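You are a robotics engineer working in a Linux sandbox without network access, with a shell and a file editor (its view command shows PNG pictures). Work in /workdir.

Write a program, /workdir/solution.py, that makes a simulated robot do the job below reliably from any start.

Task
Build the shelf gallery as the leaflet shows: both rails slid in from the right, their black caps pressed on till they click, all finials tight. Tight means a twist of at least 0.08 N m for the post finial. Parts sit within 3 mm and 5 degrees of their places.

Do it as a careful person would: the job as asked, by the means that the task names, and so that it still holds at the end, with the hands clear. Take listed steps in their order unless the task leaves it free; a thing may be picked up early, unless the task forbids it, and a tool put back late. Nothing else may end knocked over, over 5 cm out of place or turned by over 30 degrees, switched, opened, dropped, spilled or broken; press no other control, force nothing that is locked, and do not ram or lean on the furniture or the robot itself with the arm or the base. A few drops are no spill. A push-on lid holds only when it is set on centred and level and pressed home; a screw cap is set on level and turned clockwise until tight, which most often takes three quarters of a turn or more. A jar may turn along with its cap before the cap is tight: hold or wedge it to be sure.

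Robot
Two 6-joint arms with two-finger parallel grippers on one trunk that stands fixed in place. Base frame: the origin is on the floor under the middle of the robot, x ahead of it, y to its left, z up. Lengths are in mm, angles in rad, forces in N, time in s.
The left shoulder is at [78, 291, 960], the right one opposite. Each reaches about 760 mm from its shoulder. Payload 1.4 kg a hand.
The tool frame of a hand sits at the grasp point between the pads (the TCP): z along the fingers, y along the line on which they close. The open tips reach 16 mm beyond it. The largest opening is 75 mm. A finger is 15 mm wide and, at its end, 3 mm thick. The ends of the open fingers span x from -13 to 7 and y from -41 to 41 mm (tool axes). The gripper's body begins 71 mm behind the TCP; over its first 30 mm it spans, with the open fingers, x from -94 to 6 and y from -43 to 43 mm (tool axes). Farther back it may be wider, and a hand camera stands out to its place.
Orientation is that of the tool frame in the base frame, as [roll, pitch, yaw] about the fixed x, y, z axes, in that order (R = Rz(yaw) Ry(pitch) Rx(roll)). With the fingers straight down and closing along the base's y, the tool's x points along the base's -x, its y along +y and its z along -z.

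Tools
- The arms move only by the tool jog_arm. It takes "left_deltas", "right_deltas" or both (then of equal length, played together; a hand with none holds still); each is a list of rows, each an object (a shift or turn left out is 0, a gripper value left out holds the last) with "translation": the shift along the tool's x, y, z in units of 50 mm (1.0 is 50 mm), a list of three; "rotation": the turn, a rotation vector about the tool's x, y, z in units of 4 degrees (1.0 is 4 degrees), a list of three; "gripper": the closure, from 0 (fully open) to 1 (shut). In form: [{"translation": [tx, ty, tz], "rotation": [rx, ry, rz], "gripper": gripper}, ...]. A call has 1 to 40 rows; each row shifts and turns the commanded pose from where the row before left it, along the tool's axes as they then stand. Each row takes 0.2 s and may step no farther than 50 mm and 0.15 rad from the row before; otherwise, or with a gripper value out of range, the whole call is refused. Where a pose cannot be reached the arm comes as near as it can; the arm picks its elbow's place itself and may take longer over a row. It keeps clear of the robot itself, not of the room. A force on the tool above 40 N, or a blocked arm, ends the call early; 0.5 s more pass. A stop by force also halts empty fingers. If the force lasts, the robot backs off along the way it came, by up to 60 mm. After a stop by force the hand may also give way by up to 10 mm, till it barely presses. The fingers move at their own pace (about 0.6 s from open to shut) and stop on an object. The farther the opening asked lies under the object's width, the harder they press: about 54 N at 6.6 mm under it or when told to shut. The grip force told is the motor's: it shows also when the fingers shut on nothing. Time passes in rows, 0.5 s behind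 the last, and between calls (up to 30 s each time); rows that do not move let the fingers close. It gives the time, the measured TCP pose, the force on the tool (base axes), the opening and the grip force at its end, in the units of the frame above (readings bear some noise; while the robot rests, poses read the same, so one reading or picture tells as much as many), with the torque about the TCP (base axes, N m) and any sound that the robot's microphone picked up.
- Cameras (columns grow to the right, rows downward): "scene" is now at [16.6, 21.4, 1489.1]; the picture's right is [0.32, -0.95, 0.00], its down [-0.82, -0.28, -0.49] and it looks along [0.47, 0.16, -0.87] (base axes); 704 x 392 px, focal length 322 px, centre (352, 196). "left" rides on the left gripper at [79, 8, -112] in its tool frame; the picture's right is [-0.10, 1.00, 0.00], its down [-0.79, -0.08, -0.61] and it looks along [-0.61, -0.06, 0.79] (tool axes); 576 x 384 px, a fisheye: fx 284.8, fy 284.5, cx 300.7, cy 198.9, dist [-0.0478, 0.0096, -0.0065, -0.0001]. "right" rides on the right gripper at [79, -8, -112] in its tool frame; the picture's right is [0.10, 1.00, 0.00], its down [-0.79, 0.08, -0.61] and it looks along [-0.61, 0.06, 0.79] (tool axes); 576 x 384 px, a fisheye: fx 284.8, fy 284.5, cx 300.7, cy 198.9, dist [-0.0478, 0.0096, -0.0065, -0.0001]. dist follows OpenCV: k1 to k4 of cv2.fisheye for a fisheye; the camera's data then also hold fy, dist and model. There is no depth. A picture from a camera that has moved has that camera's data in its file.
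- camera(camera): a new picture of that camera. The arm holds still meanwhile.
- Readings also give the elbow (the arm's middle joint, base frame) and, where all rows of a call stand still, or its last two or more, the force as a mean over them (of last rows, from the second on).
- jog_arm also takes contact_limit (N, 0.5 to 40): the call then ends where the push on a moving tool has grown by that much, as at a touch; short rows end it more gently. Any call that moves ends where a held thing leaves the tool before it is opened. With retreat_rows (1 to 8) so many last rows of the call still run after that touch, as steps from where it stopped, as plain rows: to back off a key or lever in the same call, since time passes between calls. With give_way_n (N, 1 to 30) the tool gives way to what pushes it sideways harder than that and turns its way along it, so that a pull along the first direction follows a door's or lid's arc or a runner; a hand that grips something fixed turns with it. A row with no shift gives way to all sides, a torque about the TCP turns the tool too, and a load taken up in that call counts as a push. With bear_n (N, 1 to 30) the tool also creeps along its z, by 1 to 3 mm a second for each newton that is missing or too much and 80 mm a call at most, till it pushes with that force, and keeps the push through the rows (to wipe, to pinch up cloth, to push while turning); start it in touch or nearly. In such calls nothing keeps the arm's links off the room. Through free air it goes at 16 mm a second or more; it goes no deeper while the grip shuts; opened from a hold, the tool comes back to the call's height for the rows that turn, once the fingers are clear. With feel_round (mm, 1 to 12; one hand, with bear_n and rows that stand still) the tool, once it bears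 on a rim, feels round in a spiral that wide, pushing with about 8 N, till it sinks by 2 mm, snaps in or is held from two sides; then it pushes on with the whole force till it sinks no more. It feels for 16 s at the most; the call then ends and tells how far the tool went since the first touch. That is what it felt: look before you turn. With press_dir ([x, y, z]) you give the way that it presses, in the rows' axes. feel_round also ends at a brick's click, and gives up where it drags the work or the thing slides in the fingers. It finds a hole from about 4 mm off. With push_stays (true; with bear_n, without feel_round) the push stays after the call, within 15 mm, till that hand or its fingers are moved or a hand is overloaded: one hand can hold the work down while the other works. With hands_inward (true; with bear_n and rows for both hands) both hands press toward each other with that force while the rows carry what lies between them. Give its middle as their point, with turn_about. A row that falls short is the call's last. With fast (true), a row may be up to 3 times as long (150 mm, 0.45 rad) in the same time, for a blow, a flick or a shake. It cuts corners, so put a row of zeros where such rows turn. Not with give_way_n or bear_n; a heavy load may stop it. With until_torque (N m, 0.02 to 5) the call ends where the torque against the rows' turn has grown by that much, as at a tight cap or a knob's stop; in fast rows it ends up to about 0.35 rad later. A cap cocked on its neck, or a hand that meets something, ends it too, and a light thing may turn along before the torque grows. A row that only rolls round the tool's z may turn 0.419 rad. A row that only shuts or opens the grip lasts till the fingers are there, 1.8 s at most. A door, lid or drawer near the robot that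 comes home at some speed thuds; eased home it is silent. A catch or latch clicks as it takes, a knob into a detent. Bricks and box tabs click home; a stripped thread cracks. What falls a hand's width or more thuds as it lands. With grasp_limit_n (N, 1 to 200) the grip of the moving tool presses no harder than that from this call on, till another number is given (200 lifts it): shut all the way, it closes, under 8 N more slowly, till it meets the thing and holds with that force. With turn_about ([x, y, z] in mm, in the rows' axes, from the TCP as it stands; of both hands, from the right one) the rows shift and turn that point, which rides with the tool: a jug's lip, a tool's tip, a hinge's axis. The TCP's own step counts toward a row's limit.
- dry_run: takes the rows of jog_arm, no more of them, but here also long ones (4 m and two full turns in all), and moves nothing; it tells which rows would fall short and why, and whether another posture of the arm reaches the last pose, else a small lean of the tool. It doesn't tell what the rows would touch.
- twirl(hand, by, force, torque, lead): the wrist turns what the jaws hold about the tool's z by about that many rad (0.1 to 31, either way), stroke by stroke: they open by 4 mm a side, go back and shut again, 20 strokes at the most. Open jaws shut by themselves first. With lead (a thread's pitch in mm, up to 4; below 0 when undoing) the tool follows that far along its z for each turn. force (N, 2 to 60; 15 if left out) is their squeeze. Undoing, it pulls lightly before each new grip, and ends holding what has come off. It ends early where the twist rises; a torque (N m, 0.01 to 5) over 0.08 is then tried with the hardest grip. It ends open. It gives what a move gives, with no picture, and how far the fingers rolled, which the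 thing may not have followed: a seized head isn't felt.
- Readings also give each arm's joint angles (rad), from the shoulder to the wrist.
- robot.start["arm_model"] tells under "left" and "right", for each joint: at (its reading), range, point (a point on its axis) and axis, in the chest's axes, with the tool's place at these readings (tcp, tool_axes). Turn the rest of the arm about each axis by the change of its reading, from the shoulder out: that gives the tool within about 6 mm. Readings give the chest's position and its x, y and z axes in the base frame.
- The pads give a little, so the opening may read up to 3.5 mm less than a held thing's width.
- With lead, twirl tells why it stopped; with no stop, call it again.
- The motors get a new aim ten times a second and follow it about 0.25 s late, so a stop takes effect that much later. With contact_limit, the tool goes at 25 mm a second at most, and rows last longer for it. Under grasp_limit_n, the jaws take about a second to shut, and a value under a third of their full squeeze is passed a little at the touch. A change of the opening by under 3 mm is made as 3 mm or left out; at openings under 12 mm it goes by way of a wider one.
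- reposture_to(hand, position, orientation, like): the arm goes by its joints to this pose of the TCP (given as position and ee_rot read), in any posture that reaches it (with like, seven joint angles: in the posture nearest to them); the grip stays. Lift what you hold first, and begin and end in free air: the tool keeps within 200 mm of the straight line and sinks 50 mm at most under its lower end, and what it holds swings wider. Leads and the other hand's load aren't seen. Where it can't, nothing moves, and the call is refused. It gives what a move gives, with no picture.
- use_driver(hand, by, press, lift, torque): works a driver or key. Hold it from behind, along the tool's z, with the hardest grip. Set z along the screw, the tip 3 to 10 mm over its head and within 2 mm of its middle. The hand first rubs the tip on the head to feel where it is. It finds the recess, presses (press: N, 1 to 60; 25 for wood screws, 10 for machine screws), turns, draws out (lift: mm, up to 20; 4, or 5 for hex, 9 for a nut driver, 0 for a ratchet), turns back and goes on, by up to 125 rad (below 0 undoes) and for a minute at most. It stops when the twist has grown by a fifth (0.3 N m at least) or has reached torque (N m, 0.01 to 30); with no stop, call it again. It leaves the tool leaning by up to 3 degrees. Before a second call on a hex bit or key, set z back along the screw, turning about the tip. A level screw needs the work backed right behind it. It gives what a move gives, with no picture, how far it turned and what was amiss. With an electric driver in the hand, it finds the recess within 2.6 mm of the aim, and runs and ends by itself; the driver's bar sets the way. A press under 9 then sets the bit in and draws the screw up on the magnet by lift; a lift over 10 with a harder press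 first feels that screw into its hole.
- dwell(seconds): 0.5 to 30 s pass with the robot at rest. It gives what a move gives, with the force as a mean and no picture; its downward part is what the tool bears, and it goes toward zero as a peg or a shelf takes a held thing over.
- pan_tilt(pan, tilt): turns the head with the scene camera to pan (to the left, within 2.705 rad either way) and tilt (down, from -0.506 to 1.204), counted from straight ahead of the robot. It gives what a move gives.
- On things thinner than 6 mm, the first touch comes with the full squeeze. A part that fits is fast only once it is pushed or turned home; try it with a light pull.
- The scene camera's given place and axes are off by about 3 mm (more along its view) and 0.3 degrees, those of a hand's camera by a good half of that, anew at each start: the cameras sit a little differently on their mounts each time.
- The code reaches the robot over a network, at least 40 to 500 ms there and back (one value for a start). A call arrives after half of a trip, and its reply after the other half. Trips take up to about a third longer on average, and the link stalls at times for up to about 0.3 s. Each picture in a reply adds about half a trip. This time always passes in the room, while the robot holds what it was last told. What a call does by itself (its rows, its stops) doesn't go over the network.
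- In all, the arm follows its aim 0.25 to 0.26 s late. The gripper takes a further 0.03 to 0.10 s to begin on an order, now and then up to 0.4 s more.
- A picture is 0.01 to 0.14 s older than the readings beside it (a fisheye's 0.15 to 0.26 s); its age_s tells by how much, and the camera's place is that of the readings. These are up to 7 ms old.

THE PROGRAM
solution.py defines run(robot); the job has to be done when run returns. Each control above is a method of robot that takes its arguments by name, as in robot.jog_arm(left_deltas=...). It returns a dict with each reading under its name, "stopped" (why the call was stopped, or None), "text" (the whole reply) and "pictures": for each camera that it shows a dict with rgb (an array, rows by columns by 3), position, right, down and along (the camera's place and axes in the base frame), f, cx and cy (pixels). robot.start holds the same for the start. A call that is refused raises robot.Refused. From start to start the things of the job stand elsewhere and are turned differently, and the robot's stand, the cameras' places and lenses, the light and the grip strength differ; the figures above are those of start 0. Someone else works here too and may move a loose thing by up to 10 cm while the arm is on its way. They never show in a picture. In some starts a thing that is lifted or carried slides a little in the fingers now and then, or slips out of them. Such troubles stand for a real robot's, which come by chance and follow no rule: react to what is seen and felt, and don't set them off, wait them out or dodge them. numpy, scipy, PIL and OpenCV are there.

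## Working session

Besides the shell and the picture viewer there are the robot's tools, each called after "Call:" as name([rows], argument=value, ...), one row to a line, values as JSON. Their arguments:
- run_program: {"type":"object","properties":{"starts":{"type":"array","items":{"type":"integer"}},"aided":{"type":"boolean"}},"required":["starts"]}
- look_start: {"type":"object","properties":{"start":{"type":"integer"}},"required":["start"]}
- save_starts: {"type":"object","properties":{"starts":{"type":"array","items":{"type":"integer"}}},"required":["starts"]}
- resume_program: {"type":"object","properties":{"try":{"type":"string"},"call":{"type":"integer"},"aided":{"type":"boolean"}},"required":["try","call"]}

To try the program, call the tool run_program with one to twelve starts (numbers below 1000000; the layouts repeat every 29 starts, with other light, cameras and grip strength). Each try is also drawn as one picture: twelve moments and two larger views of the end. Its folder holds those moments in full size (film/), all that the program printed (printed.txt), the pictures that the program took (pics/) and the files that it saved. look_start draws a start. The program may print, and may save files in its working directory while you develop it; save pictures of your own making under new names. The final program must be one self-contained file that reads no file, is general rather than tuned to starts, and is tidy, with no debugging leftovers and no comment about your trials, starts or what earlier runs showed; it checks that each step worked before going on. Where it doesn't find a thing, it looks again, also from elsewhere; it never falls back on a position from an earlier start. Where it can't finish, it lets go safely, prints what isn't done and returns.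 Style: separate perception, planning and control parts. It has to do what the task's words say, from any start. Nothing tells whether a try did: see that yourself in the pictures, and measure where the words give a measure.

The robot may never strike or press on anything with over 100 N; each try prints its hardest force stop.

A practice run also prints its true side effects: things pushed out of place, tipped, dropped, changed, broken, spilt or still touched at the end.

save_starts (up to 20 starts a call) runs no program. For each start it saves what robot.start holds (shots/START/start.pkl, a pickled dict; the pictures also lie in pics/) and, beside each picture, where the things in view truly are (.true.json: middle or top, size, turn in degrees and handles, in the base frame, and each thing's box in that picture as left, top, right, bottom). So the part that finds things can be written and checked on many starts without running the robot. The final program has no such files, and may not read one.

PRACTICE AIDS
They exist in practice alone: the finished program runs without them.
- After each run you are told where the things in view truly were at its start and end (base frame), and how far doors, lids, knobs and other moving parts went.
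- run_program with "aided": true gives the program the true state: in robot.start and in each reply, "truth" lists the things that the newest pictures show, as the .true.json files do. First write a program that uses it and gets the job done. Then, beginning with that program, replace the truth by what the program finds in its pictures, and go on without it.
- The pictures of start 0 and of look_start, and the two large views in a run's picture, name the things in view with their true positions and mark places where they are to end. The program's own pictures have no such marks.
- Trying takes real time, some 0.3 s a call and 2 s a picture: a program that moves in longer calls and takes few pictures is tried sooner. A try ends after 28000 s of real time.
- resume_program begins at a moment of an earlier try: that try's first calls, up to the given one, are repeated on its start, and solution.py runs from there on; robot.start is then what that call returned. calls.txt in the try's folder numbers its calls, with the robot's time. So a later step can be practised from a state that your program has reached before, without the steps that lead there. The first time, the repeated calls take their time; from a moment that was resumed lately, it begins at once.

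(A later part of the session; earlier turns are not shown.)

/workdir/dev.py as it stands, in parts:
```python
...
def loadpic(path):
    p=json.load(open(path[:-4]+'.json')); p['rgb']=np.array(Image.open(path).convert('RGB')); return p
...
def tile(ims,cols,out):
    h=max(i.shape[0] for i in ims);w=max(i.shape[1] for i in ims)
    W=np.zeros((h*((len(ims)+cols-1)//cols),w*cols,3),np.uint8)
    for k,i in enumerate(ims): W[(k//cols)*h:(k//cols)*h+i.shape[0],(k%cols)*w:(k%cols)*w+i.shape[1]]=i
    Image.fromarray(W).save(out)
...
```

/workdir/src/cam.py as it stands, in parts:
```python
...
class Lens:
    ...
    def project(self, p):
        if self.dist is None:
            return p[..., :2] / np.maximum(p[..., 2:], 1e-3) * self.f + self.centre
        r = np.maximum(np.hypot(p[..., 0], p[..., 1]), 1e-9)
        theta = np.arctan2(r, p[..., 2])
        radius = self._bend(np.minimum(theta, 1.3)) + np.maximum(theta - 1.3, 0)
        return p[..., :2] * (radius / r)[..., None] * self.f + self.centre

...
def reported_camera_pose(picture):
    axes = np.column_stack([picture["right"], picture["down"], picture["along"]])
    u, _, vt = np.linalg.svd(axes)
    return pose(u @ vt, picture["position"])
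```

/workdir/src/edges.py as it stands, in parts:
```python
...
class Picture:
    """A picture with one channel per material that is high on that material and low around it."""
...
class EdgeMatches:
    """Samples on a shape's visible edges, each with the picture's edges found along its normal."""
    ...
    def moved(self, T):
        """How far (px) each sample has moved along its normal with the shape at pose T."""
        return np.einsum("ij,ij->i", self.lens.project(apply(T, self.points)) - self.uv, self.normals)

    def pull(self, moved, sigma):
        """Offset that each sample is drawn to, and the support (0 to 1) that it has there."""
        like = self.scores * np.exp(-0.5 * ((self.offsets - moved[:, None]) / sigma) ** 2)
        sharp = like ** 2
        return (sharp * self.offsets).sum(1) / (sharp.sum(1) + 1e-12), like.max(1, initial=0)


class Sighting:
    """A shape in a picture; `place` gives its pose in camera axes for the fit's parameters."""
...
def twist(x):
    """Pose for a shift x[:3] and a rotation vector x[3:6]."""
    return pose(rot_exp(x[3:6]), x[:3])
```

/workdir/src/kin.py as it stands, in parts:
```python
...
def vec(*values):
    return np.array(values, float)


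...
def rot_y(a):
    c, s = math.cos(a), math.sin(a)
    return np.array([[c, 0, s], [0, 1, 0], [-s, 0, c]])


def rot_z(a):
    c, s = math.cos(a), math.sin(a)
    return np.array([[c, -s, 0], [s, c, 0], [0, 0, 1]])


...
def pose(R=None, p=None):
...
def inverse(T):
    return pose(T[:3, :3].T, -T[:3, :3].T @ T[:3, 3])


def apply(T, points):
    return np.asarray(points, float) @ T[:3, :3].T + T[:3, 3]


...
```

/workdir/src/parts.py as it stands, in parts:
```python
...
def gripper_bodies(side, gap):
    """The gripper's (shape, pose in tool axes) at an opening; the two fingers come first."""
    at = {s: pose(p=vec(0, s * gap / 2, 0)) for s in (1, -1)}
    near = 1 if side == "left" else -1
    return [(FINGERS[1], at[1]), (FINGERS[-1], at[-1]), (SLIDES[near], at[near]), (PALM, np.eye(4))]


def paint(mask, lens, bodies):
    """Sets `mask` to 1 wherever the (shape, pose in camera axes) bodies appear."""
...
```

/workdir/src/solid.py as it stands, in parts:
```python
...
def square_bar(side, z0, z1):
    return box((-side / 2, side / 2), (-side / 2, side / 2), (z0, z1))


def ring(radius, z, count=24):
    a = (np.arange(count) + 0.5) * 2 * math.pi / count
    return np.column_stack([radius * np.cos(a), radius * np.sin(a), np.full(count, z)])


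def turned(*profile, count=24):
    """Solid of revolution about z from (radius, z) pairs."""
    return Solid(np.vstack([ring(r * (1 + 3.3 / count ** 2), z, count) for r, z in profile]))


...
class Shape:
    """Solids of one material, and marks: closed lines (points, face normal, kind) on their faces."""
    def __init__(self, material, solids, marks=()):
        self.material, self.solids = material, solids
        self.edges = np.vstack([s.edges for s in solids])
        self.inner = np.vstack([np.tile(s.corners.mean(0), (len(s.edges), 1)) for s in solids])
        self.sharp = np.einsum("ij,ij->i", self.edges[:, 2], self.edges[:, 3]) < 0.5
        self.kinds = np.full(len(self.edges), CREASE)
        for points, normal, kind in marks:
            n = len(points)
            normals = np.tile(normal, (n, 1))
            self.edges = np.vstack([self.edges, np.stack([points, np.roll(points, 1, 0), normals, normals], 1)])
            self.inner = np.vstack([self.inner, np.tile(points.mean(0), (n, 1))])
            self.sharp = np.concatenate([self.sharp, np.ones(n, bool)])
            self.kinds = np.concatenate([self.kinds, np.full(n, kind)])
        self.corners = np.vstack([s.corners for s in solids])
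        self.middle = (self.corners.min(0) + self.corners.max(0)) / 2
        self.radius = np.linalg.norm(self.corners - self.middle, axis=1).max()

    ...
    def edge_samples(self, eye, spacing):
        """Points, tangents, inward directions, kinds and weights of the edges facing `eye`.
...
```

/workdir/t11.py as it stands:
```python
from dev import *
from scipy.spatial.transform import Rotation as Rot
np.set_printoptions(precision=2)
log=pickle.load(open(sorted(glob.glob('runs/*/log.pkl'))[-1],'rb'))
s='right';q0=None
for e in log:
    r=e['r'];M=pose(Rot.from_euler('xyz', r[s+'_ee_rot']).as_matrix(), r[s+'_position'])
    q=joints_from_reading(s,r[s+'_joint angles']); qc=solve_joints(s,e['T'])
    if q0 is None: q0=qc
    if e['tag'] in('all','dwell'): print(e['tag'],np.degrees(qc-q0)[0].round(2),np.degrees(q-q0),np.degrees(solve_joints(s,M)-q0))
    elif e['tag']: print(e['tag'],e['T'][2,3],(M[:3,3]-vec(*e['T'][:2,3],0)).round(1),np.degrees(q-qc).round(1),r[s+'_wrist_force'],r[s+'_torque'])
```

```bash
cd /workdir; python3 t11.py | sed 's/  */ /g'
```

```text
all 0.0 [-0.01 -0.23 0.02 0.19 0.28 -0.22] [ 0.02 -0.17 -0.01 0.27 0.26 -0.17]
all 0.15 [-0.01 -0.23 0.25 0.02 -0.07 -0.22] [ 0.02 -0.23 0.16 0.01 -0.02 -0.11]
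all 0.3 [0.16 0.06 0.42 0.19 0.33 0.18] [0.19 0.04 0.46 0.22 0.35 0.17]
all 0.45 [0.16 0.29 0.42 0.42 0.05 0.18] [0.16 0.27 0.43 0.44 0.1 0.18]
all 0.6 [0.5 0.29 0.65 0.3 0.33 0.41] [0.47 0.32 0.58 0.4 0.37 0.35]
all 0.75 [0.56 0.46 0.65 0.82 0.56 0.41] [0.6 0.48 0.64 0.79 0.54 0.35]
all 0.9 [0.56 0.57 1.22 0.48 0.74 0.93] [0.63 0.59 1.25 0.51 0.79 0.9 ]
all 1.05 [0.9 0.69 1.22 0.71 0.74 0.99] [0.86 0.6 1.26 0.73 0.71 0.95]
all 1.2 [0.9 0.75 1.22 0.88 0.74 0.99] [0.92 0.77 1.22 0.88 0.75 1. ]
all 1.05 [0.9 0.86 0.94 1.28 0.74 0.99] [0.9 0.94 0.8 1.42 0.79 1.03]
all 0.9 [0.79 0.98 0.77 0.88 0.68 0.99] [0.77 0.98 0.78 0.84 0.66 0.97]
all 0.75 [0.56 0.86 0.65 0.88 0.74 0.93] [0.6 0.86 0.64 0.87 0.67 0.88]
all 0.6 [0.56 0.86 0.42 0.82 0.74 0.93] [0.61 0.9 0.37 0.8 0.74 0.84]
all 0.45 [0.56 0.75 0.25 0.82 0.56 0.58] [0.53 0.79 0.27 0.75 0.45 0.45]
all 0.3 [0.27 0.69 0.14 0.48 0.28 0.41] [0.34 0.69 0.1 0.5 0.35 0.45]
all 0.15 [0.1 0.46 0.14 0.19 0.05 0.41] [0.11 0.52 0.05 0.23 0.05 0.42]
all 0.0 [-0.01 0.35 -0.44 0.42 -0.07 0.3 ] [-0.04 0.33 -0.43 0.4 -0.05 0.29]
all -0.15 [-0.13 0.35 -0.44 0.42 -0.24 -0.22] [-0.09 0.32 -0.36 0.35 -0.27 -0.23]
all -0.3 [-0.24 -0.06 -0.38 -0.33 -0.24 -0.28] [-0.26 0.06 -0.36 -0.24 -0.3 -0.35]
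all -0.45 [-0.41 -0.11 -0.44 -0.5 -0.52 -0.39] [-0.41 -0.25 -0.22 -0.69 -0.55 -0.36]
dwell -0.45 [-0.41 -0.11 -0.44 -0.5 -0.52 -0.39] [-0.4 -0.15 -0.36 -0.54 -0.48 -0.36]
dwell -0.45 [-0.41 -0.11 -0.44 -0.5 -0.52 -0.39] [-0.4 -0.15 -0.38 -0.52 -0.48 -0.36]
dwell -0.45 [-0.41 -0.11 -0.38 -0.5 -0.52 -0.39] [-0.41 -0.15 -0.38 -0.52 -0.48 -0.37]
t0 760.0 [ 1.3 -0.7 762.1] [-0.2 -0.2 -0.2 0. -0.1 0.1] [-0.6, -0.2, 0.8] [0.01, 0.03, 0.0]
press 757.0 [ 1.2 -0.1 759.5] [-0.1 -0.2 -0.2 0.3 -0.1 0.1] [0.0, -0.3, 0.7] [-0.01, 0.01, 0.0]
press 754.0 [ 0.9 -0.2 756.4] [-0.1 -0.3 -0.1 0.2 -0.1 0.1] [-0.3, 0.4, 0.3] [0.0, 0.02, -0.02]
press 751.0 [ 0.9 -0.1 753.1] [-0.1 -0.4 0. 0.1 -0.1 0.1] [0.2, -0.3, 1.1] [0.0, 0.01, 0.01]
press 748.0 [ 0.4 -0.4 750. ] [-0.1 -0.2 -0.1 0.2 -0.1 0.1] [-0.3, -0.3, -0.1] [-0.03, 0.06, 0.01]
press 745.0 [ 0.1 -0.1 746.6] [-0.1 -0.2 -0.1 0.4 -0.1 0.1] [-0.7, 1.1, 1.1] [-0.01, 0.02, 0.01]
press 742.0 [ 1. -0.1 745.4] [-0.1 -0.5 -0.2 0.3 -0.1 0.1] [0.0, 0.3, 2.1] [-0.01, -0.02, 0.0]
press 739.0 [ 1.2 -0.1 745. ] [-0.1 -0.8 -0.2 0.7 -0.1 0.1] [-0.5, 0.1, 3.7] [0.0, -0.04, -0.03]
press 736.0 [ 1.5 -0.6 744.6] [-0.1 -1.2 -0.3 1.2 -0.1 0.1] [-1.2, 0.0, 4.1] [0.0, -0.03, -0.02]
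press 733.0 [ 1.5 -0.7 744.5] [-0.1 -1.6 -0.3 1.6 -0.1 0.1] [-0.8, 0.3, 6.2] [-0.03, -0.03, -0.05]
press 730.0 [ 1.6 -0.5 744.2] [-0.1 -1.9 -0.4 2.1 -0.1 0.1] [-1.7, 0.5, 6.6] [0.0, -0.06, 0.03]
press 727.0 [ 1.4 -0.2 743.9] [-0.1 -2.2 -0.5 2.5 -0.1 0.1] [-1.8, 1.0, 8.4] [0.02, -0.08, 0.03]
back 730.0 [ 1.5 -0.1 744.2] [-0.1 -1.8 -0.5 2.1 -0.1 0.1] [-0.4, 0.4, 6.6] [-0.01, -0.03, 0.0]
back 736.0 [ 1.6 -0.5 744.9] [-0.1 -1. -0.4 1.4 -0.1 0.1] [1.3, 0.7, 4.0] [-0.02, -0.06, -0.01]
back 742.0 [ 1.3 -0.4 745.6] [-0.1 -0.4 -0.4 0.6 -0.1 0.1] [0.9, 0.1, 1.5] [0.0, -0.03, -0.01]
back 748.0 [ 0.1 1. 746.7] [ 0.1 0.3 -0.3 0.2 -0.2 0.1] [-0.1, -0.3, -1.0] [-0.04, -0.03, 0.04]
back 754.0 [ -0.3 0.4 752.5] [ 0.1 0.3 -0.1 0. -0.2 0.1] [1.4, 0.6, -1.4] [-0.02, -0.03, -0.03]
back 760.0 [ -1.2 -0.2 757.6] [-0.2 0.4 0.1 -0.1 -0.1 0.1] [-0.6, 0.5, -0.9] [-0.01, 0.01, 0.01]
limit 720.0 [ 0.4 0. 746.9] [-0.1 -3.5 -0.7 4.4 -0.1 0.1] [0.3, -0.8, 0.6] [-0.02, 0.0, 0.0]
still 760.0 [ 0.3 -0.1 746.5] [-0.1 1.8 0.1 -1.8 -0.1 0.1] [0.8, 0.2, -0.6] [-0.01, -0.01, 0.0]
up30 760.0 [ -2.2 1.2 772.2] [ 0.1 -1.4 -0.4 2.3 -0.1 0.1] [0.5, 0.3, -1.0] [0.02, -0.02, 0.01]
t0 760.0 [ 3.7 -2. 767.7] [-0.1 -0.3 -0.8 0.3 0.1 -0.2] [1.8, -0.7, -0.3] [-0.01, 0.06, 0.0]
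press 757.0 [ 2.9 -2.5 764.1] [-0.2 -0.2 -0.8 0.6 -0. -0.2] [-1.9, -0.6, 0.1] [0.06, -0.01, 0.01]
press 754.0 [ 3.4 -3. 762.6] [-0.2 -0.5 -0.6 0.4 -0. -0.2] [-0.3, -0.2, -0.1] [0.02, 0.03, -0.04]
press 751.0 [ 2.5 -2.9 757.7] [-0.2 -0.3 -0.8 0.6 -0. -0.2] [-1.5, 0.1, 0.8] [0.0, 0.01, 0.0]
press 748.0 [ 4. -2.8 757.7] [-0.2 -0.6 -0.8 0.4 -0. -0.2] [0.8, -0.2, 0.4] [-0.01, 0.01, -0.02]
press 745.0 [ 3.9 -2.8 753.7] [-0.2 -0.5 -0.7 0.4 -0. -0.2] [-4.7, 0.6, 1.0] [-0.01, -0.06, 0.02]
press 742.0 [ 4.6 -2.3 753.2] [-0.1 -0.6 -1. 0.7 0.1 -0.2] [-3.9, 0.5, 1.7] [-0.04, 0.01, 0.01]
press 739.0 [ 4.9 -2.4 753.2] [-0.2 -1. -1. 0.9 -0. -0.2] [-1.9, 1.0, 2.8] [-0.04, 0.02, 0.0]
press 736.0 [ 5.1 -2.6 753. ] [-0.2 -1.3 -1. 1.2 -0. -0.2] [-2.4, 0.6, 4.8] [-0.04, 0.03, -0.01]
press 733.0 [ 4.8 -2.4 752.7] [-0.2 -1.6 -0.8 1.4 -0. -0.2] [-5.4, 0.0, 4.4] [-0.05, 0.04, 0.02]
press 730.0 [ 5. -2.6 752.6] [-0.2 -2. -0.8 1.8 -0. -0.2] [-4.0, -0.2, 5.1] [0.03, 0.09, -0.01]
press 727.0 [ 6. -2.9 752.3] [-0.2 -2.1 -1.1 2.1 -0. -0.2] [-4.3, 0.8, 4.8] [-0.07, 0.06, -0.01]
back 730.0 [ 6.1 -2.5 753.1] [-0.1 -1.9 -1.2 1.8 -0. -0.2] [-2.9, -0.2, 3.4] [-0.01, 0.01, 0.01]
back 736.0 [ 6.1 -3. 753.3] [-0.2 -1.1 -1.3 1.2 -0. -0.2] [-1.1, 0.5, 4.0] [-0.01, 0.05, 0.01]
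back 742.0 [ 6.2 -2.9 753.7] [-0.2 -0.5 -1.1 0.4 -0. -0.2] [0.0, -0.2, 0.2] [0.03, 0.0, 0.04]
back 748.0 [ 5.3 -2.4 753.9] [-0.1 0.1 -0.9 -0.2 -0. -0.2] [-1.0, 0.8, 1.7] [-0.02, -0.03, -0.01]
back 754.0 [ 3. -2.5 754.9] [-0.2 0.4 -0.9 -0.1 -0. -0.2] [1.7, -0.1, -0.4] [0.02, 0.0, -0.03]
back 760.0 [ 1.1 -2.2 758.7] [-0.2 0.6 -0.9 0.3 -0. -0.2] [-0.8, -0.4, -0.5] [-0.01, 0.0, 0.01]
limit 720.0 [ 4.5 -4.2 754.6] [-0.3 -3.6 -0.3 3. -0. -0.2] [0.5, 0.5, 0.1] [0.03, 0.01, -0.01]
still 760.0 [ 4.5 -4.2 754.5] [-0.3 1.3 -0.8 -1.5 -0. -0.2] [0.6, 0.3, 0.3] [0.0, 0.05, 0.01]
up30 760.0 [-16.5 -3.8 773. ] [-0.4 -6.7 10.6 -4.4 -0. -0.2] [3.4, 0.1, -0.3] [0.0, -0.03, -0.02]
```

```bash
cd /workdir
cat > shapefit.py <<'E'
from dev import *
from scipy.optimize import least_squares
from scipy.spatial import cKDTree
def prep(raw,side,gap=75):
    P=Picture(raw); Mi=inverse(CAMERA_MOUNT[side])
    m=paint(np.zeros(P.blocked.shape,'u1'),P.lens,[(s,Mi@T) for s,T in gripper_bodies(side,gap)])
    P.blocked=np.maximum(P.blocked,cv2.dilate(m,np.ones((13,13)))); return P
def campose(raw,side,P,B):
    Mi=inverse(CAMERA_MOUNT[side]); T=reported_camera_pose(raw)@Mi
    f=Fit([Sighting(P,BOARD,lambda x:Mi@inverse(T@twist(x))@B)],[15,15,15,.1,.1,.1],reaches=(30,20,10,5,3,2.5))
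    return T@twist(f.x)@CAMERA_MOUNT[side],f
def shapefit(make,g0,views,iters=4,sig=None,reach=3):
    """views: list of [Picture, T_cam_from_body, prior6]; all poses are refined too."""
    keys=list(g0); g=np.array([g0[k] for k in keys],float); sig=np.array([(sig or {}).get(k,3.) for k in keys]); ginit=g.copy()
    for it in range(iters):
        sh=make(**dict(zip(keys,g))); rowsA=[];rowsb=[]
        n=len(g)+6*len(views)
        shs=[make(**dict(zip(keys,g+0.1*np.eye(len(g))[k]))) for k in range(len(g))]
        for vi,v in enumerate(views):
            P,T=v[0],v[1]
            m=EdgeMatches(P,sh,T,[],reach if it<iters-2 else 2,2.0)
            tg,sup=m.pull(np.zeros(len(m.uv)),1.5); w=np.sqrt(m.weights*sup/(1+(tg/0.7)**2))
            J=np.zeros((len(tg),n)); eye=-T[:3,:3].T@T[:3,3]
            for k,s2 in enumerate(shs):
                pts,tan=s2.edge_samples(eye,0.2/285)[:2]
                d,i=cKDTree(pts).query(m.points)
                p2=pts[i]+tan[i]*np.einsum('ij,ij->i',m.points-pts[i],tan[i])[:,None]
                dv=np.einsum('ij,ij->i',P.lens.project(apply(T,p2))-m.uv,m.normals)/0.1
                J[:,k]=np.where(np.linalg.norm(p2-m.points,axis=1)<0.2,dv,0)
            for k in range(6): J[:,len(g)+6*vi+k]=m.moved(T@twist(np.eye(6)[k]*1e-3))/1e-3
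            rowsA.append(J*w[:,None]); rowsb.append(tg*w)
            A=np.zeros((6,n)); A[:,len(g)+6*vi:len(g)+6*vi+6]=np.diag(1/np.array(v[2])); rowsA.append(A); rowsb.append(np.zeros(6))
        A=np.zeros((len(g),n)); A[:,:len(g)]=np.diag(1/sig); rowsA.append(A); rowsb.append((ginit-g)/sig)
        A=np.vstack(rowsA); x=np.linalg.lstsq(A,np.concatenate(rowsb),rcond=None)[0]
        g=g+x[:len(g)]
        for vi,v in enumerate(views): v[1]=v[1]@twist(x[len(g)+6*vi:len(g)+6*vi+6])
    sd=np.sqrt(np.diag(np.linalg.inv(A.T@A)))[:len(g)]*0.5
    print(' '.join(f'{k}={a:.2f}({b:.2f})' for k,a,b in zip(keys,g,sd)))
    return dict(zip(keys,g))
def zoomview(P,sh,T,size=400,others=(),gain=1.4):
    m=EdgeMatches(P,sh,T,list(others),2,1.5)
    if not len(m.uv): return np.zeros((size,size,3),'u1')
    c=(m.uv.min(0)+m.uv.max(0))/2; h=(m.uv.max(0)-m.uv.min(0)).max()/2*1.15+3; s=size/(2*h)
    A=np.array([[-s,0,size/2+s*c[0]],[0,-s,size/2+s*c[1]]])
    im=cv2.warpAffine(np.clip(P.rgb*gain,0,255).astype('u1'),A,(size,size),flags=cv2.INTER_CUBIC)
    for p,k in zip(m.uv,m.kinds): cv2.circle(im,tuple(np.round((A[:,:2]@p+A[:,2])*16).astype(int)),12,(255,0,0) if k==0 else (0,0,255),-1,cv2.LINE_AA,4)
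    return im
def truthpose(t,zoff):
    R=rot_z(math.radians(t['yaw']))@(np.eye(3) if t['tilt']<10 else rot_y(math.radians(t['tilt'])))
    return pose(R,vec(*t['centre'])-R[:,2]*zoff)
E
cat > t12.py <<'E'
from shapefit import *
def post(w=18,ten=12,zf=16,tf=3,fw=24,zt=88,sr=3,top=96,h1=36,h2=70,hr=7.3):
    marks=[(ring(hr,0,16)[:,[2,0,1]]+vec(s*w/2,0,h),vec(s,0,0),ANY_MARK) for s in (1,-1) for h in (h1,h2)]
    return Shape('brass',[square_bar(ten,0,zf),square_bar(fw,zf,zf+tf),square_bar(w,zf+tf,zt),turned((sr,zt),(sr,top),count=16)],marks)
views=[]
sh=post()
def add(raw,side,th,gap=75):
    b=[t for t in th if 'board' in t['name']][0]; B=truthpose(b,12)
    P=prep(raw,side,gap); C,f=campose(raw,side,P,B)
    for t in th:
        if t['name']!='gallery post': continue
        T=inverse(C)@truthpose(t,48); c=apply(T,vec(0,0,48))
        if np.linalg.norm(c)>260 or c[2]<0.6*np.linalg.norm(c): continue
        others=[(sh,inverse(C)@truthpose(u,48)) for u in th if u is not t and u['name']=='gallery post']
        f=Fit([Sighting(P,sh,lambda x:T@twist(x),others)],[6,6,6,.02,.02,.05],reaches=(14,8,4,3,2.5))
        if f.share>0.6 and f.extent[0]>45: views.append([P,T@twist(f.x),[3,3,3,.01,.01,.05],np.linalg.norm(c),f.share])
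th=json.load(open('shots/0/pics/000_scene.true.json'))['things']
for n in ('032_left','035_left','044_left'): add(loadpic(f'runs/006_start0/pics/{n}.png'),'left',th)
for run in (2,8):
    D=pickle.load(open(f'runs/007_start{run}/cal.pkl','rb'))
    for e in D['log'][55:100]: add(e['p'],e['side'],D['truth'],e['r'][e['side']+'_finger_gap'])
views.sort(key=lambda v:v[3]); views=views[:16]
print([(round(v[3]),round(v[4],2)) for v in views])
g=shapefit(post,dict(w=18,ten=12,zf=16,tf=3,fw=24,zt=88,sr=3,top=96,h1=36,h2=70,hr=7.3),views,8,dict(top=0.01),reach=5)
tile([zoomview(v[0],post(**g),v[1],520) for v in views[:6]],3,'v/a.png')
E
python3 t12.py
```

```text
[(177, np.float64(0.73)), (208, np.float64(0.72)), (228, np.float64(0.77)), (236, np.float64(0.83)), (244, np.float64(0.78)), (255, np.float64(0.78))]
w=16.76(0.05) ten=11.88(0.20) zf=18.94(0.20) tf=0.56(0.16) fw=24.21(0.11) zt=88.16(0.11) sr=2.79(0.06) top=96.00(0.00) h1=37.93(0.20) h2=71.13(0.15) hr=6.75(0.07)
```

View /workdir/v/a.png

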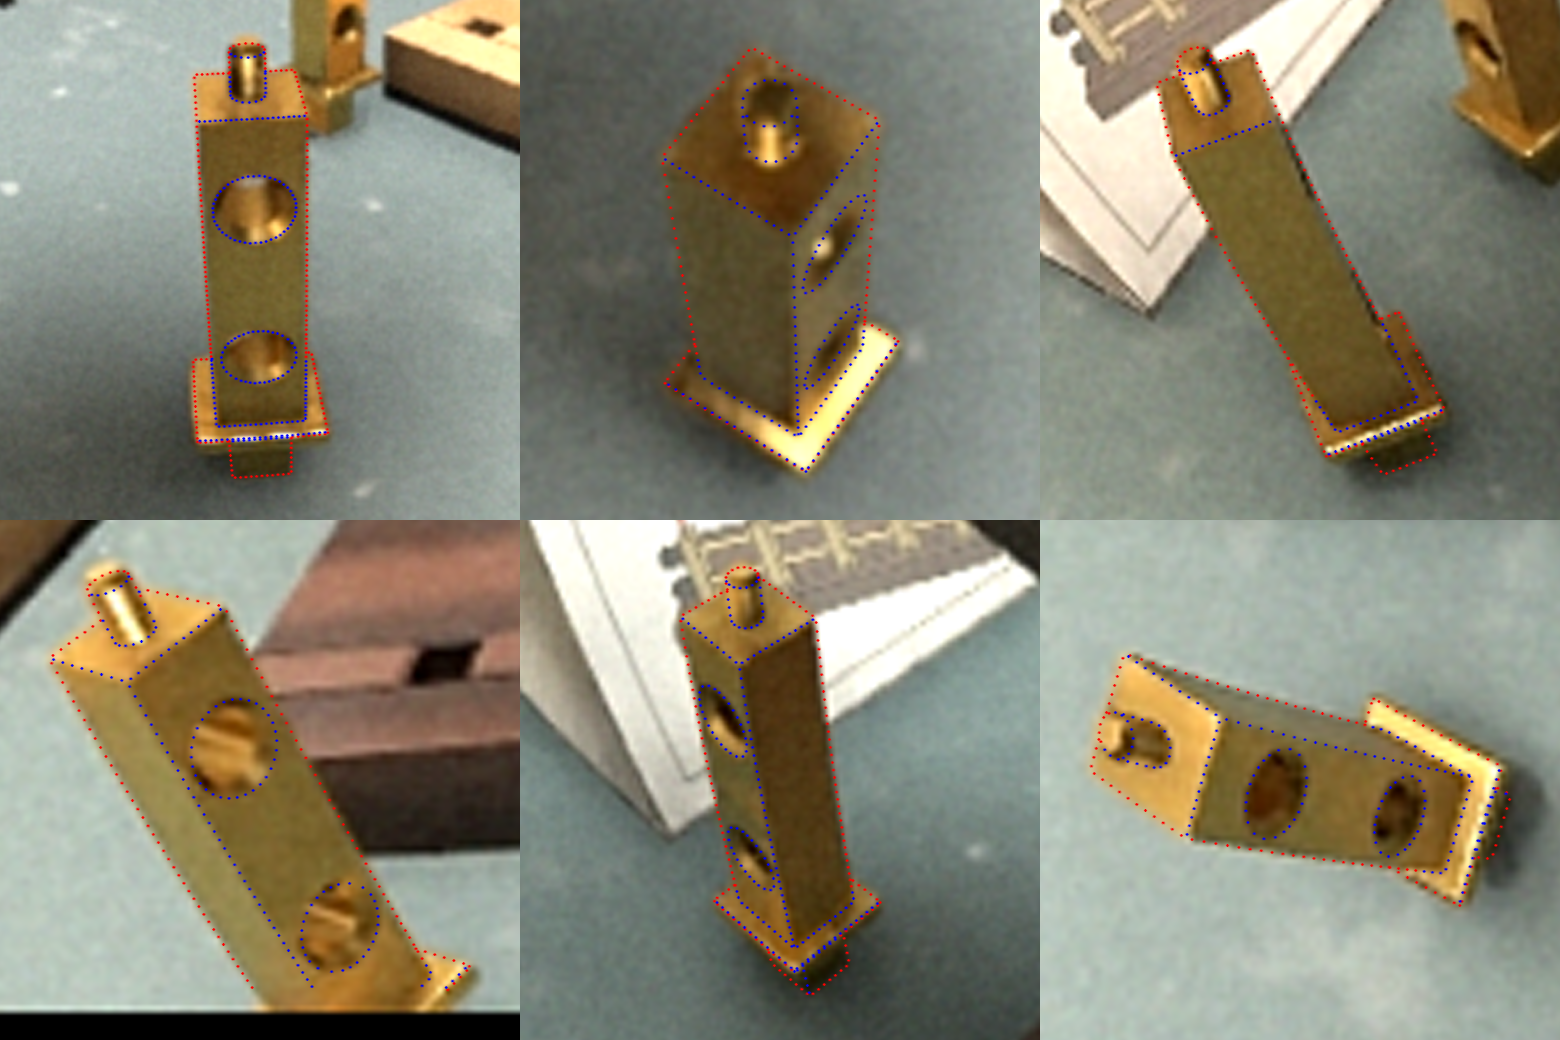

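```bash
cd /workdir && ls -la . src && cat src/kin.py src/cam.py
```

```text
.:
total 120
drwxr-xr-x  8 agent agent 4096 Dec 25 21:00 .
drwxr-xr-x 22 root  root  4096 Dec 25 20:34 ..
-rw-r--r--  1 agent agent 1605 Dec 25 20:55 dev.py
-rw-r--r--  1 agent agent 1189 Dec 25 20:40 kin0.py
-rw-r--r--  1 agent agent  885 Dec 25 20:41 kin1.py
-rw-r--r--  1 agent agent 1054 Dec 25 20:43 mont.py
drwxr-xr-x  2 agent agent 4096 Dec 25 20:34 pics
drwxr-xr-x 10 agent agent 4096 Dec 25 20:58 runs
-rw-r--r--  1 agent agent 3231 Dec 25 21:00 shapefit.py
drwxr-xr-x 31 agent agent 4096 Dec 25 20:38 shots
-rw-r--r--  1 agent agent 9153 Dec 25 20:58 solution.py
drwxr-xr-x  2 agent agent 4096 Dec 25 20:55 src
drwxr-xr-x  3 agent agent 4096 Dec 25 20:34 start0
-rw-r--r--  1 agent agent  641 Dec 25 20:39 stats.py
-rw-r--r--  1 agent agent  535 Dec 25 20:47 t1.py
-rw-r--r--  1 agent agent 2058 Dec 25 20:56 t10.py
-rw-r--r--  1 agent agent  673 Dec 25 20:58 t11.py
-rw-r--r--  1 agent agent 1670 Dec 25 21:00 t12.py
-rw-r--r--  1 agent agent  663 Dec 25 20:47 t2.py
-rw-r--r--  1 agent agent  813 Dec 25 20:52 t3.py
-rw-r--r--  1 agent agent 1195 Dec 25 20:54 t4.py
-rw-r--r--  1 agent agent 1128 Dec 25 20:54 t5.py
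-rw-r--r--  1 agent agent 1530 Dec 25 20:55 t6.py
-rw-r--r--  1 agent agent  541 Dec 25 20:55 t7.py
-rw-r--r--  1 agent agent 1217 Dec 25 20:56 t8.py
-rw-r--r--  1 agent agent  502 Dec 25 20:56 t9.py
drwxr-xr-x  2 agent agent 4096 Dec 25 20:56 v

src:
total 44
drwxr-xr-x 2 agent agent 4096 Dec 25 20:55 .
drwxr-xr-x 8 agent agent 4096 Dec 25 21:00 ..
-rw-r--r-- 1 agent agent 1869 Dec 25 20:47 cam.py
-rw-r--r-- 1 agent agent 9172 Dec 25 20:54 edges.py
-rw-r--r-- 1 agent agent 5177 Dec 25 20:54 kin.py
-rw-r--r-- 1 agent agent 2402 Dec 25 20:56 parts.py
-rw-r--r-- 1 agent agent 6249 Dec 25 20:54 solid.py
import math
import numpy as np
import cv2
from scipy.spatial import ConvexHull

# ----------------------------------------------------------------------------
# Geometry helpers
# ----------------------------------------------------------------------------
UP = np.array([0.0, 0.0, 1.0])


def vec(*values):
    return np.array(values, float)


def unit(v):
    v = np.asarray(v, float)
    return v / max(np.linalg.norm(v), 1e-12)


def rot_x(a):
    c, s = math.cos(a), math.sin(a)
    return np.array([[1, 0, 0], [0, c, -s], [0, s, c]])


def rot_y(a):
    c, s = math.cos(a), math.sin(a)
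    return np.array([[c, 0, s], [0, 1, 0], [-s, 0, c]])


def rot_z(a):
    c, s = math.cos(a), math.sin(a)
    return np.array([[c, -s, 0], [s, c, 0], [0, 0, 1]])


def rot_exp(v):
    return cv2.Rodrigues(np.asarray(v, float).reshape(3, 1))[0]


def rot_log(R):
    w = vec(R[2, 1] - R[1, 2], R[0, 2] - R[2, 0], R[1, 0] - R[0, 1]) / 2
    s, c = np.linalg.norm(w), (np.trace(R) - 1) / 2
    if s < 1e-6:
        return w if c > 0 else cv2.Rodrigues(np.ascontiguousarray(R))[0].ravel()
    return w / s * math.atan2(s, c)


def pose(R=None, p=None):
    T = np.eye(4)
    if R is not None:
        T[:3, :3] = R
    if p is not None:
        T[:3, 3] = p
    return T


def inverse(T):
    return pose(T[:3, :3].T, -T[:3, :3].T @ T[:3, 3])


def apply(T, points):
    return np.asarray(points, float) @ T[:3, :3].T + T[:3, 3]


def shifted(T, shift):
    return pose(T[:3, :3], T[:3, 3] + shift)


def blend(A, B, t):
    R = A[:3, :3] @ rot_exp(t * rot_log(A[:3, :3].T @ B[:3, :3]))
    return pose(R, (1 - t) * A[:3, 3] + t * B[:3, 3])


def pose_gap(A, B):
    """Distance (mm) and angle (rad) between two poses."""
    return np.linalg.norm(A[:3, 3] - B[:3, 3]), np.linalg.norm(rot_log(A[:3, :3].T @ B[:3, :3]))


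def wrap(a, period=2 * math.pi):
    return (a + period / 2) % period - period / 2


def heading(a):
    return vec(math.cos(a), math.sin(a), 0)


def tool_axes(z, y):
    """Orientation with the fingers along z, closing as nearly as possible along y."""
    z = unit(z)
    y = unit(y - z * np.dot(y, z))
    return np.column_stack([np.cross(y, z), y, z])


def tool_down(yaw=0.0, lean=0.0):
    """Fingers down, camera on the side opposite to `yaw`; `lean` swings the tips towards `yaw`."""
    return rot_z(yaw) @ rot_y(-lean) @ np.diag([-1.0, 1.0, -1.0])


# ----------------------------------------------------------------------------
# Arm kinematics (both arms in the right arm's sign convention)
# ----------------------------------------------------------------------------
ARM_BASE = {"left": vec(60, 300, 960), "right": vec(60, -300, 960)}
SHOULDER_OUT, UPPER_ARM, WRIST_DROP = 20.0, 264.0, 74.0
FOREARM = vec(245, 0, 60)
TCP_FROM_WRIST = vec(44, 0, 166.3)
JOINT_LOW = vec(-2.5, -1.536, 0.035, -1.536, -1.536, -2.059)
JOINT_HIGH = vec(2.5, 2.059, 3.054, 1.536, 1.536, 2.059)


def joints_from_reading(side, reading):
    q = np.asarray(reading, float)
    s = 1.0 if side == "right" else -1.0
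    return vec(s * q[0], q[1], q[3], q[4], s * (q[5] - math.pi / 2), s * q[6])


def arm_chain(side, q):
    """Tool pose, a point on each joint's axis, and the axes."""
    R1 = rot_z(q[0])
    shoulder = ARM_BASE[side] + R1[:, 0] * SHOULDER_OUT
    elbow = shoulder + R1 @ rot_y(q[1]) @ vec(0, 0, UPPER_ARM)
    wrist = elbow + R1 @ rot_y(q[1] + q[2] - math.pi / 2) @ FOREARM
    R4 = R1 @ rot_y(q[1] + q[2] + q[3] - math.pi)
    centre = wrist - R4[:, 2] * WRIST_DROP
    R = R4 @ rot_x(-q[4]) @ rot_z(-q[5]) @ np.diag([-1.0, 1.0, -1.0])
    points = np.array([ARM_BASE[side], shoulder, elbow, wrist, centre, centre])
    axes = np.array([UP, R1[:, 1], R1[:, 1], R1[:, 1], -R4[:, 0], R[:, 2]])
    return pose(R, centre + R @ TCP_FROM_WRIST), points, axes


def forward(side, q):
    return arm_chain(side, q)[0]


def jacobian(side, q):
    T, points, axes = arm_chain(side, q)
    return np.vstack([np.cross(axes, T[:3, 3] - points).T, axes.T])


def solve_joints(side, T):
    """Elbow-up joint angles for a tool pose, or None if it lies beyond the arm's length."""
    R = T[:3, :3]
    centre = T[:3, 3] - R @ TCP_FROM_WRIST - ARM_BASE[side]
    q0 = math.atan2(centre[1], centre[0])
    M = rot_z(-q0) @ R @ np.diag([-1.0, 1.0, -1.0])
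    pitch = math.atan2(M[0, 2], M[2, 2])
    q4 = math.asin(max(-1.0, min(1.0, M[1, 2])))
    q5 = -math.atan2(M[1, 0], M[1, 1])
    r = math.hypot(centre[0], centre[1]) + WRIST_DROP * math.sin(pitch) - SHOULDER_OUT
    h = centre[2] + WRIST_DROP * math.cos(pitch)
    fore = math.hypot(FOREARM[0], FOREARM[2])
    c = (r * r + h * h - UPPER_ARM ** 2 - fore ** 2) / (2 * UPPER_ARM * fore)
    if abs(c) > 1:
        return None
    bend = math.acos(c)
    q1 = math.atan2(r, h) - math.atan2(fore * math.sin(bend), UPPER_ARM + fore * c)
    q2 = bend + math.atan2(FOREARM[2], FOREARM[0])
    return vec(q0, q1, q2, wrap(pitch + math.pi - q1 - q2), q4, q5)


def reach_margin(side, T):
    """How far (rad) the pose lies inside the joint ranges and off the stretched elbow."""
    q = solve_joints(side, T)
    if q is None:
        return -1.0
    return min((q - JOINT_LOW).min(), (JOINT_HIGH - q).min(), q[2] - 0.45)


# ----------------------------------------------------------------------------
# Perception: camera model
# ----------------------------------------------------------------------------
class Lens:
    """Pinhole or fisheye projection between camera axes (right, down, along) and pixels."""

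    def __init__(self, picture):
        self.f = vec(picture["f"], picture.get("fy", picture["f"]))
        self.centre = vec(picture["cx"], picture["cy"]) - 0.5
        self.dist = np.asarray(picture["dist"], float) if picture.get("model") == "fisheye" else None
        self.height, self.width = picture["rgb"].shape[:2]

    def _bend(self, theta):
        t = theta * theta
        k = self.dist
        return theta * (1 + t * (k[0] + t * (k[1] + t * (k[2] + t * k[3]))))

    def project(self, p):
        if self.dist is None:
            return p[..., :2] / np.maximum(p[..., 2:], 1e-3) * self.f + self.centre
        r = np.maximum(np.hypot(p[..., 0], p[..., 1]), 1e-9)
        theta = np.arctan2(r, p[..., 2])
        radius = self._bend(np.minimum(theta, 1.3)) + np.maximum(theta - 1.3, 0)
        return p[..., :2] * (radius / r)[..., None] * self.f + self.centre

    def rays(self, uv):
        m = (np.asarray(uv, float) - self.centre) / self.f
        if self.dist is None:
            d = np.concatenate([m, np.ones(m.shape[:-1] + (1,))], -1)
            return d / np.linalg.norm(d, axis=-1, keepdims=True)
        r = np.maximum(np.linalg.norm(m, axis=-1), 1e-9)
        table = np.linspace(0, 1.4, 700)
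        theta = np.interp(r, self._bend(table), table)
        return np.concatenate([m * (np.sin(theta) / r)[..., None], np.cos(theta)[..., None]], -1)


def reported_camera_pose(picture):
    axes = np.column_stack([picture["right"], picture["down"], picture["along"]])
    u, _, vt = np.linalg.svd(axes)
    return pose(u @ vt, picture["position"])
```

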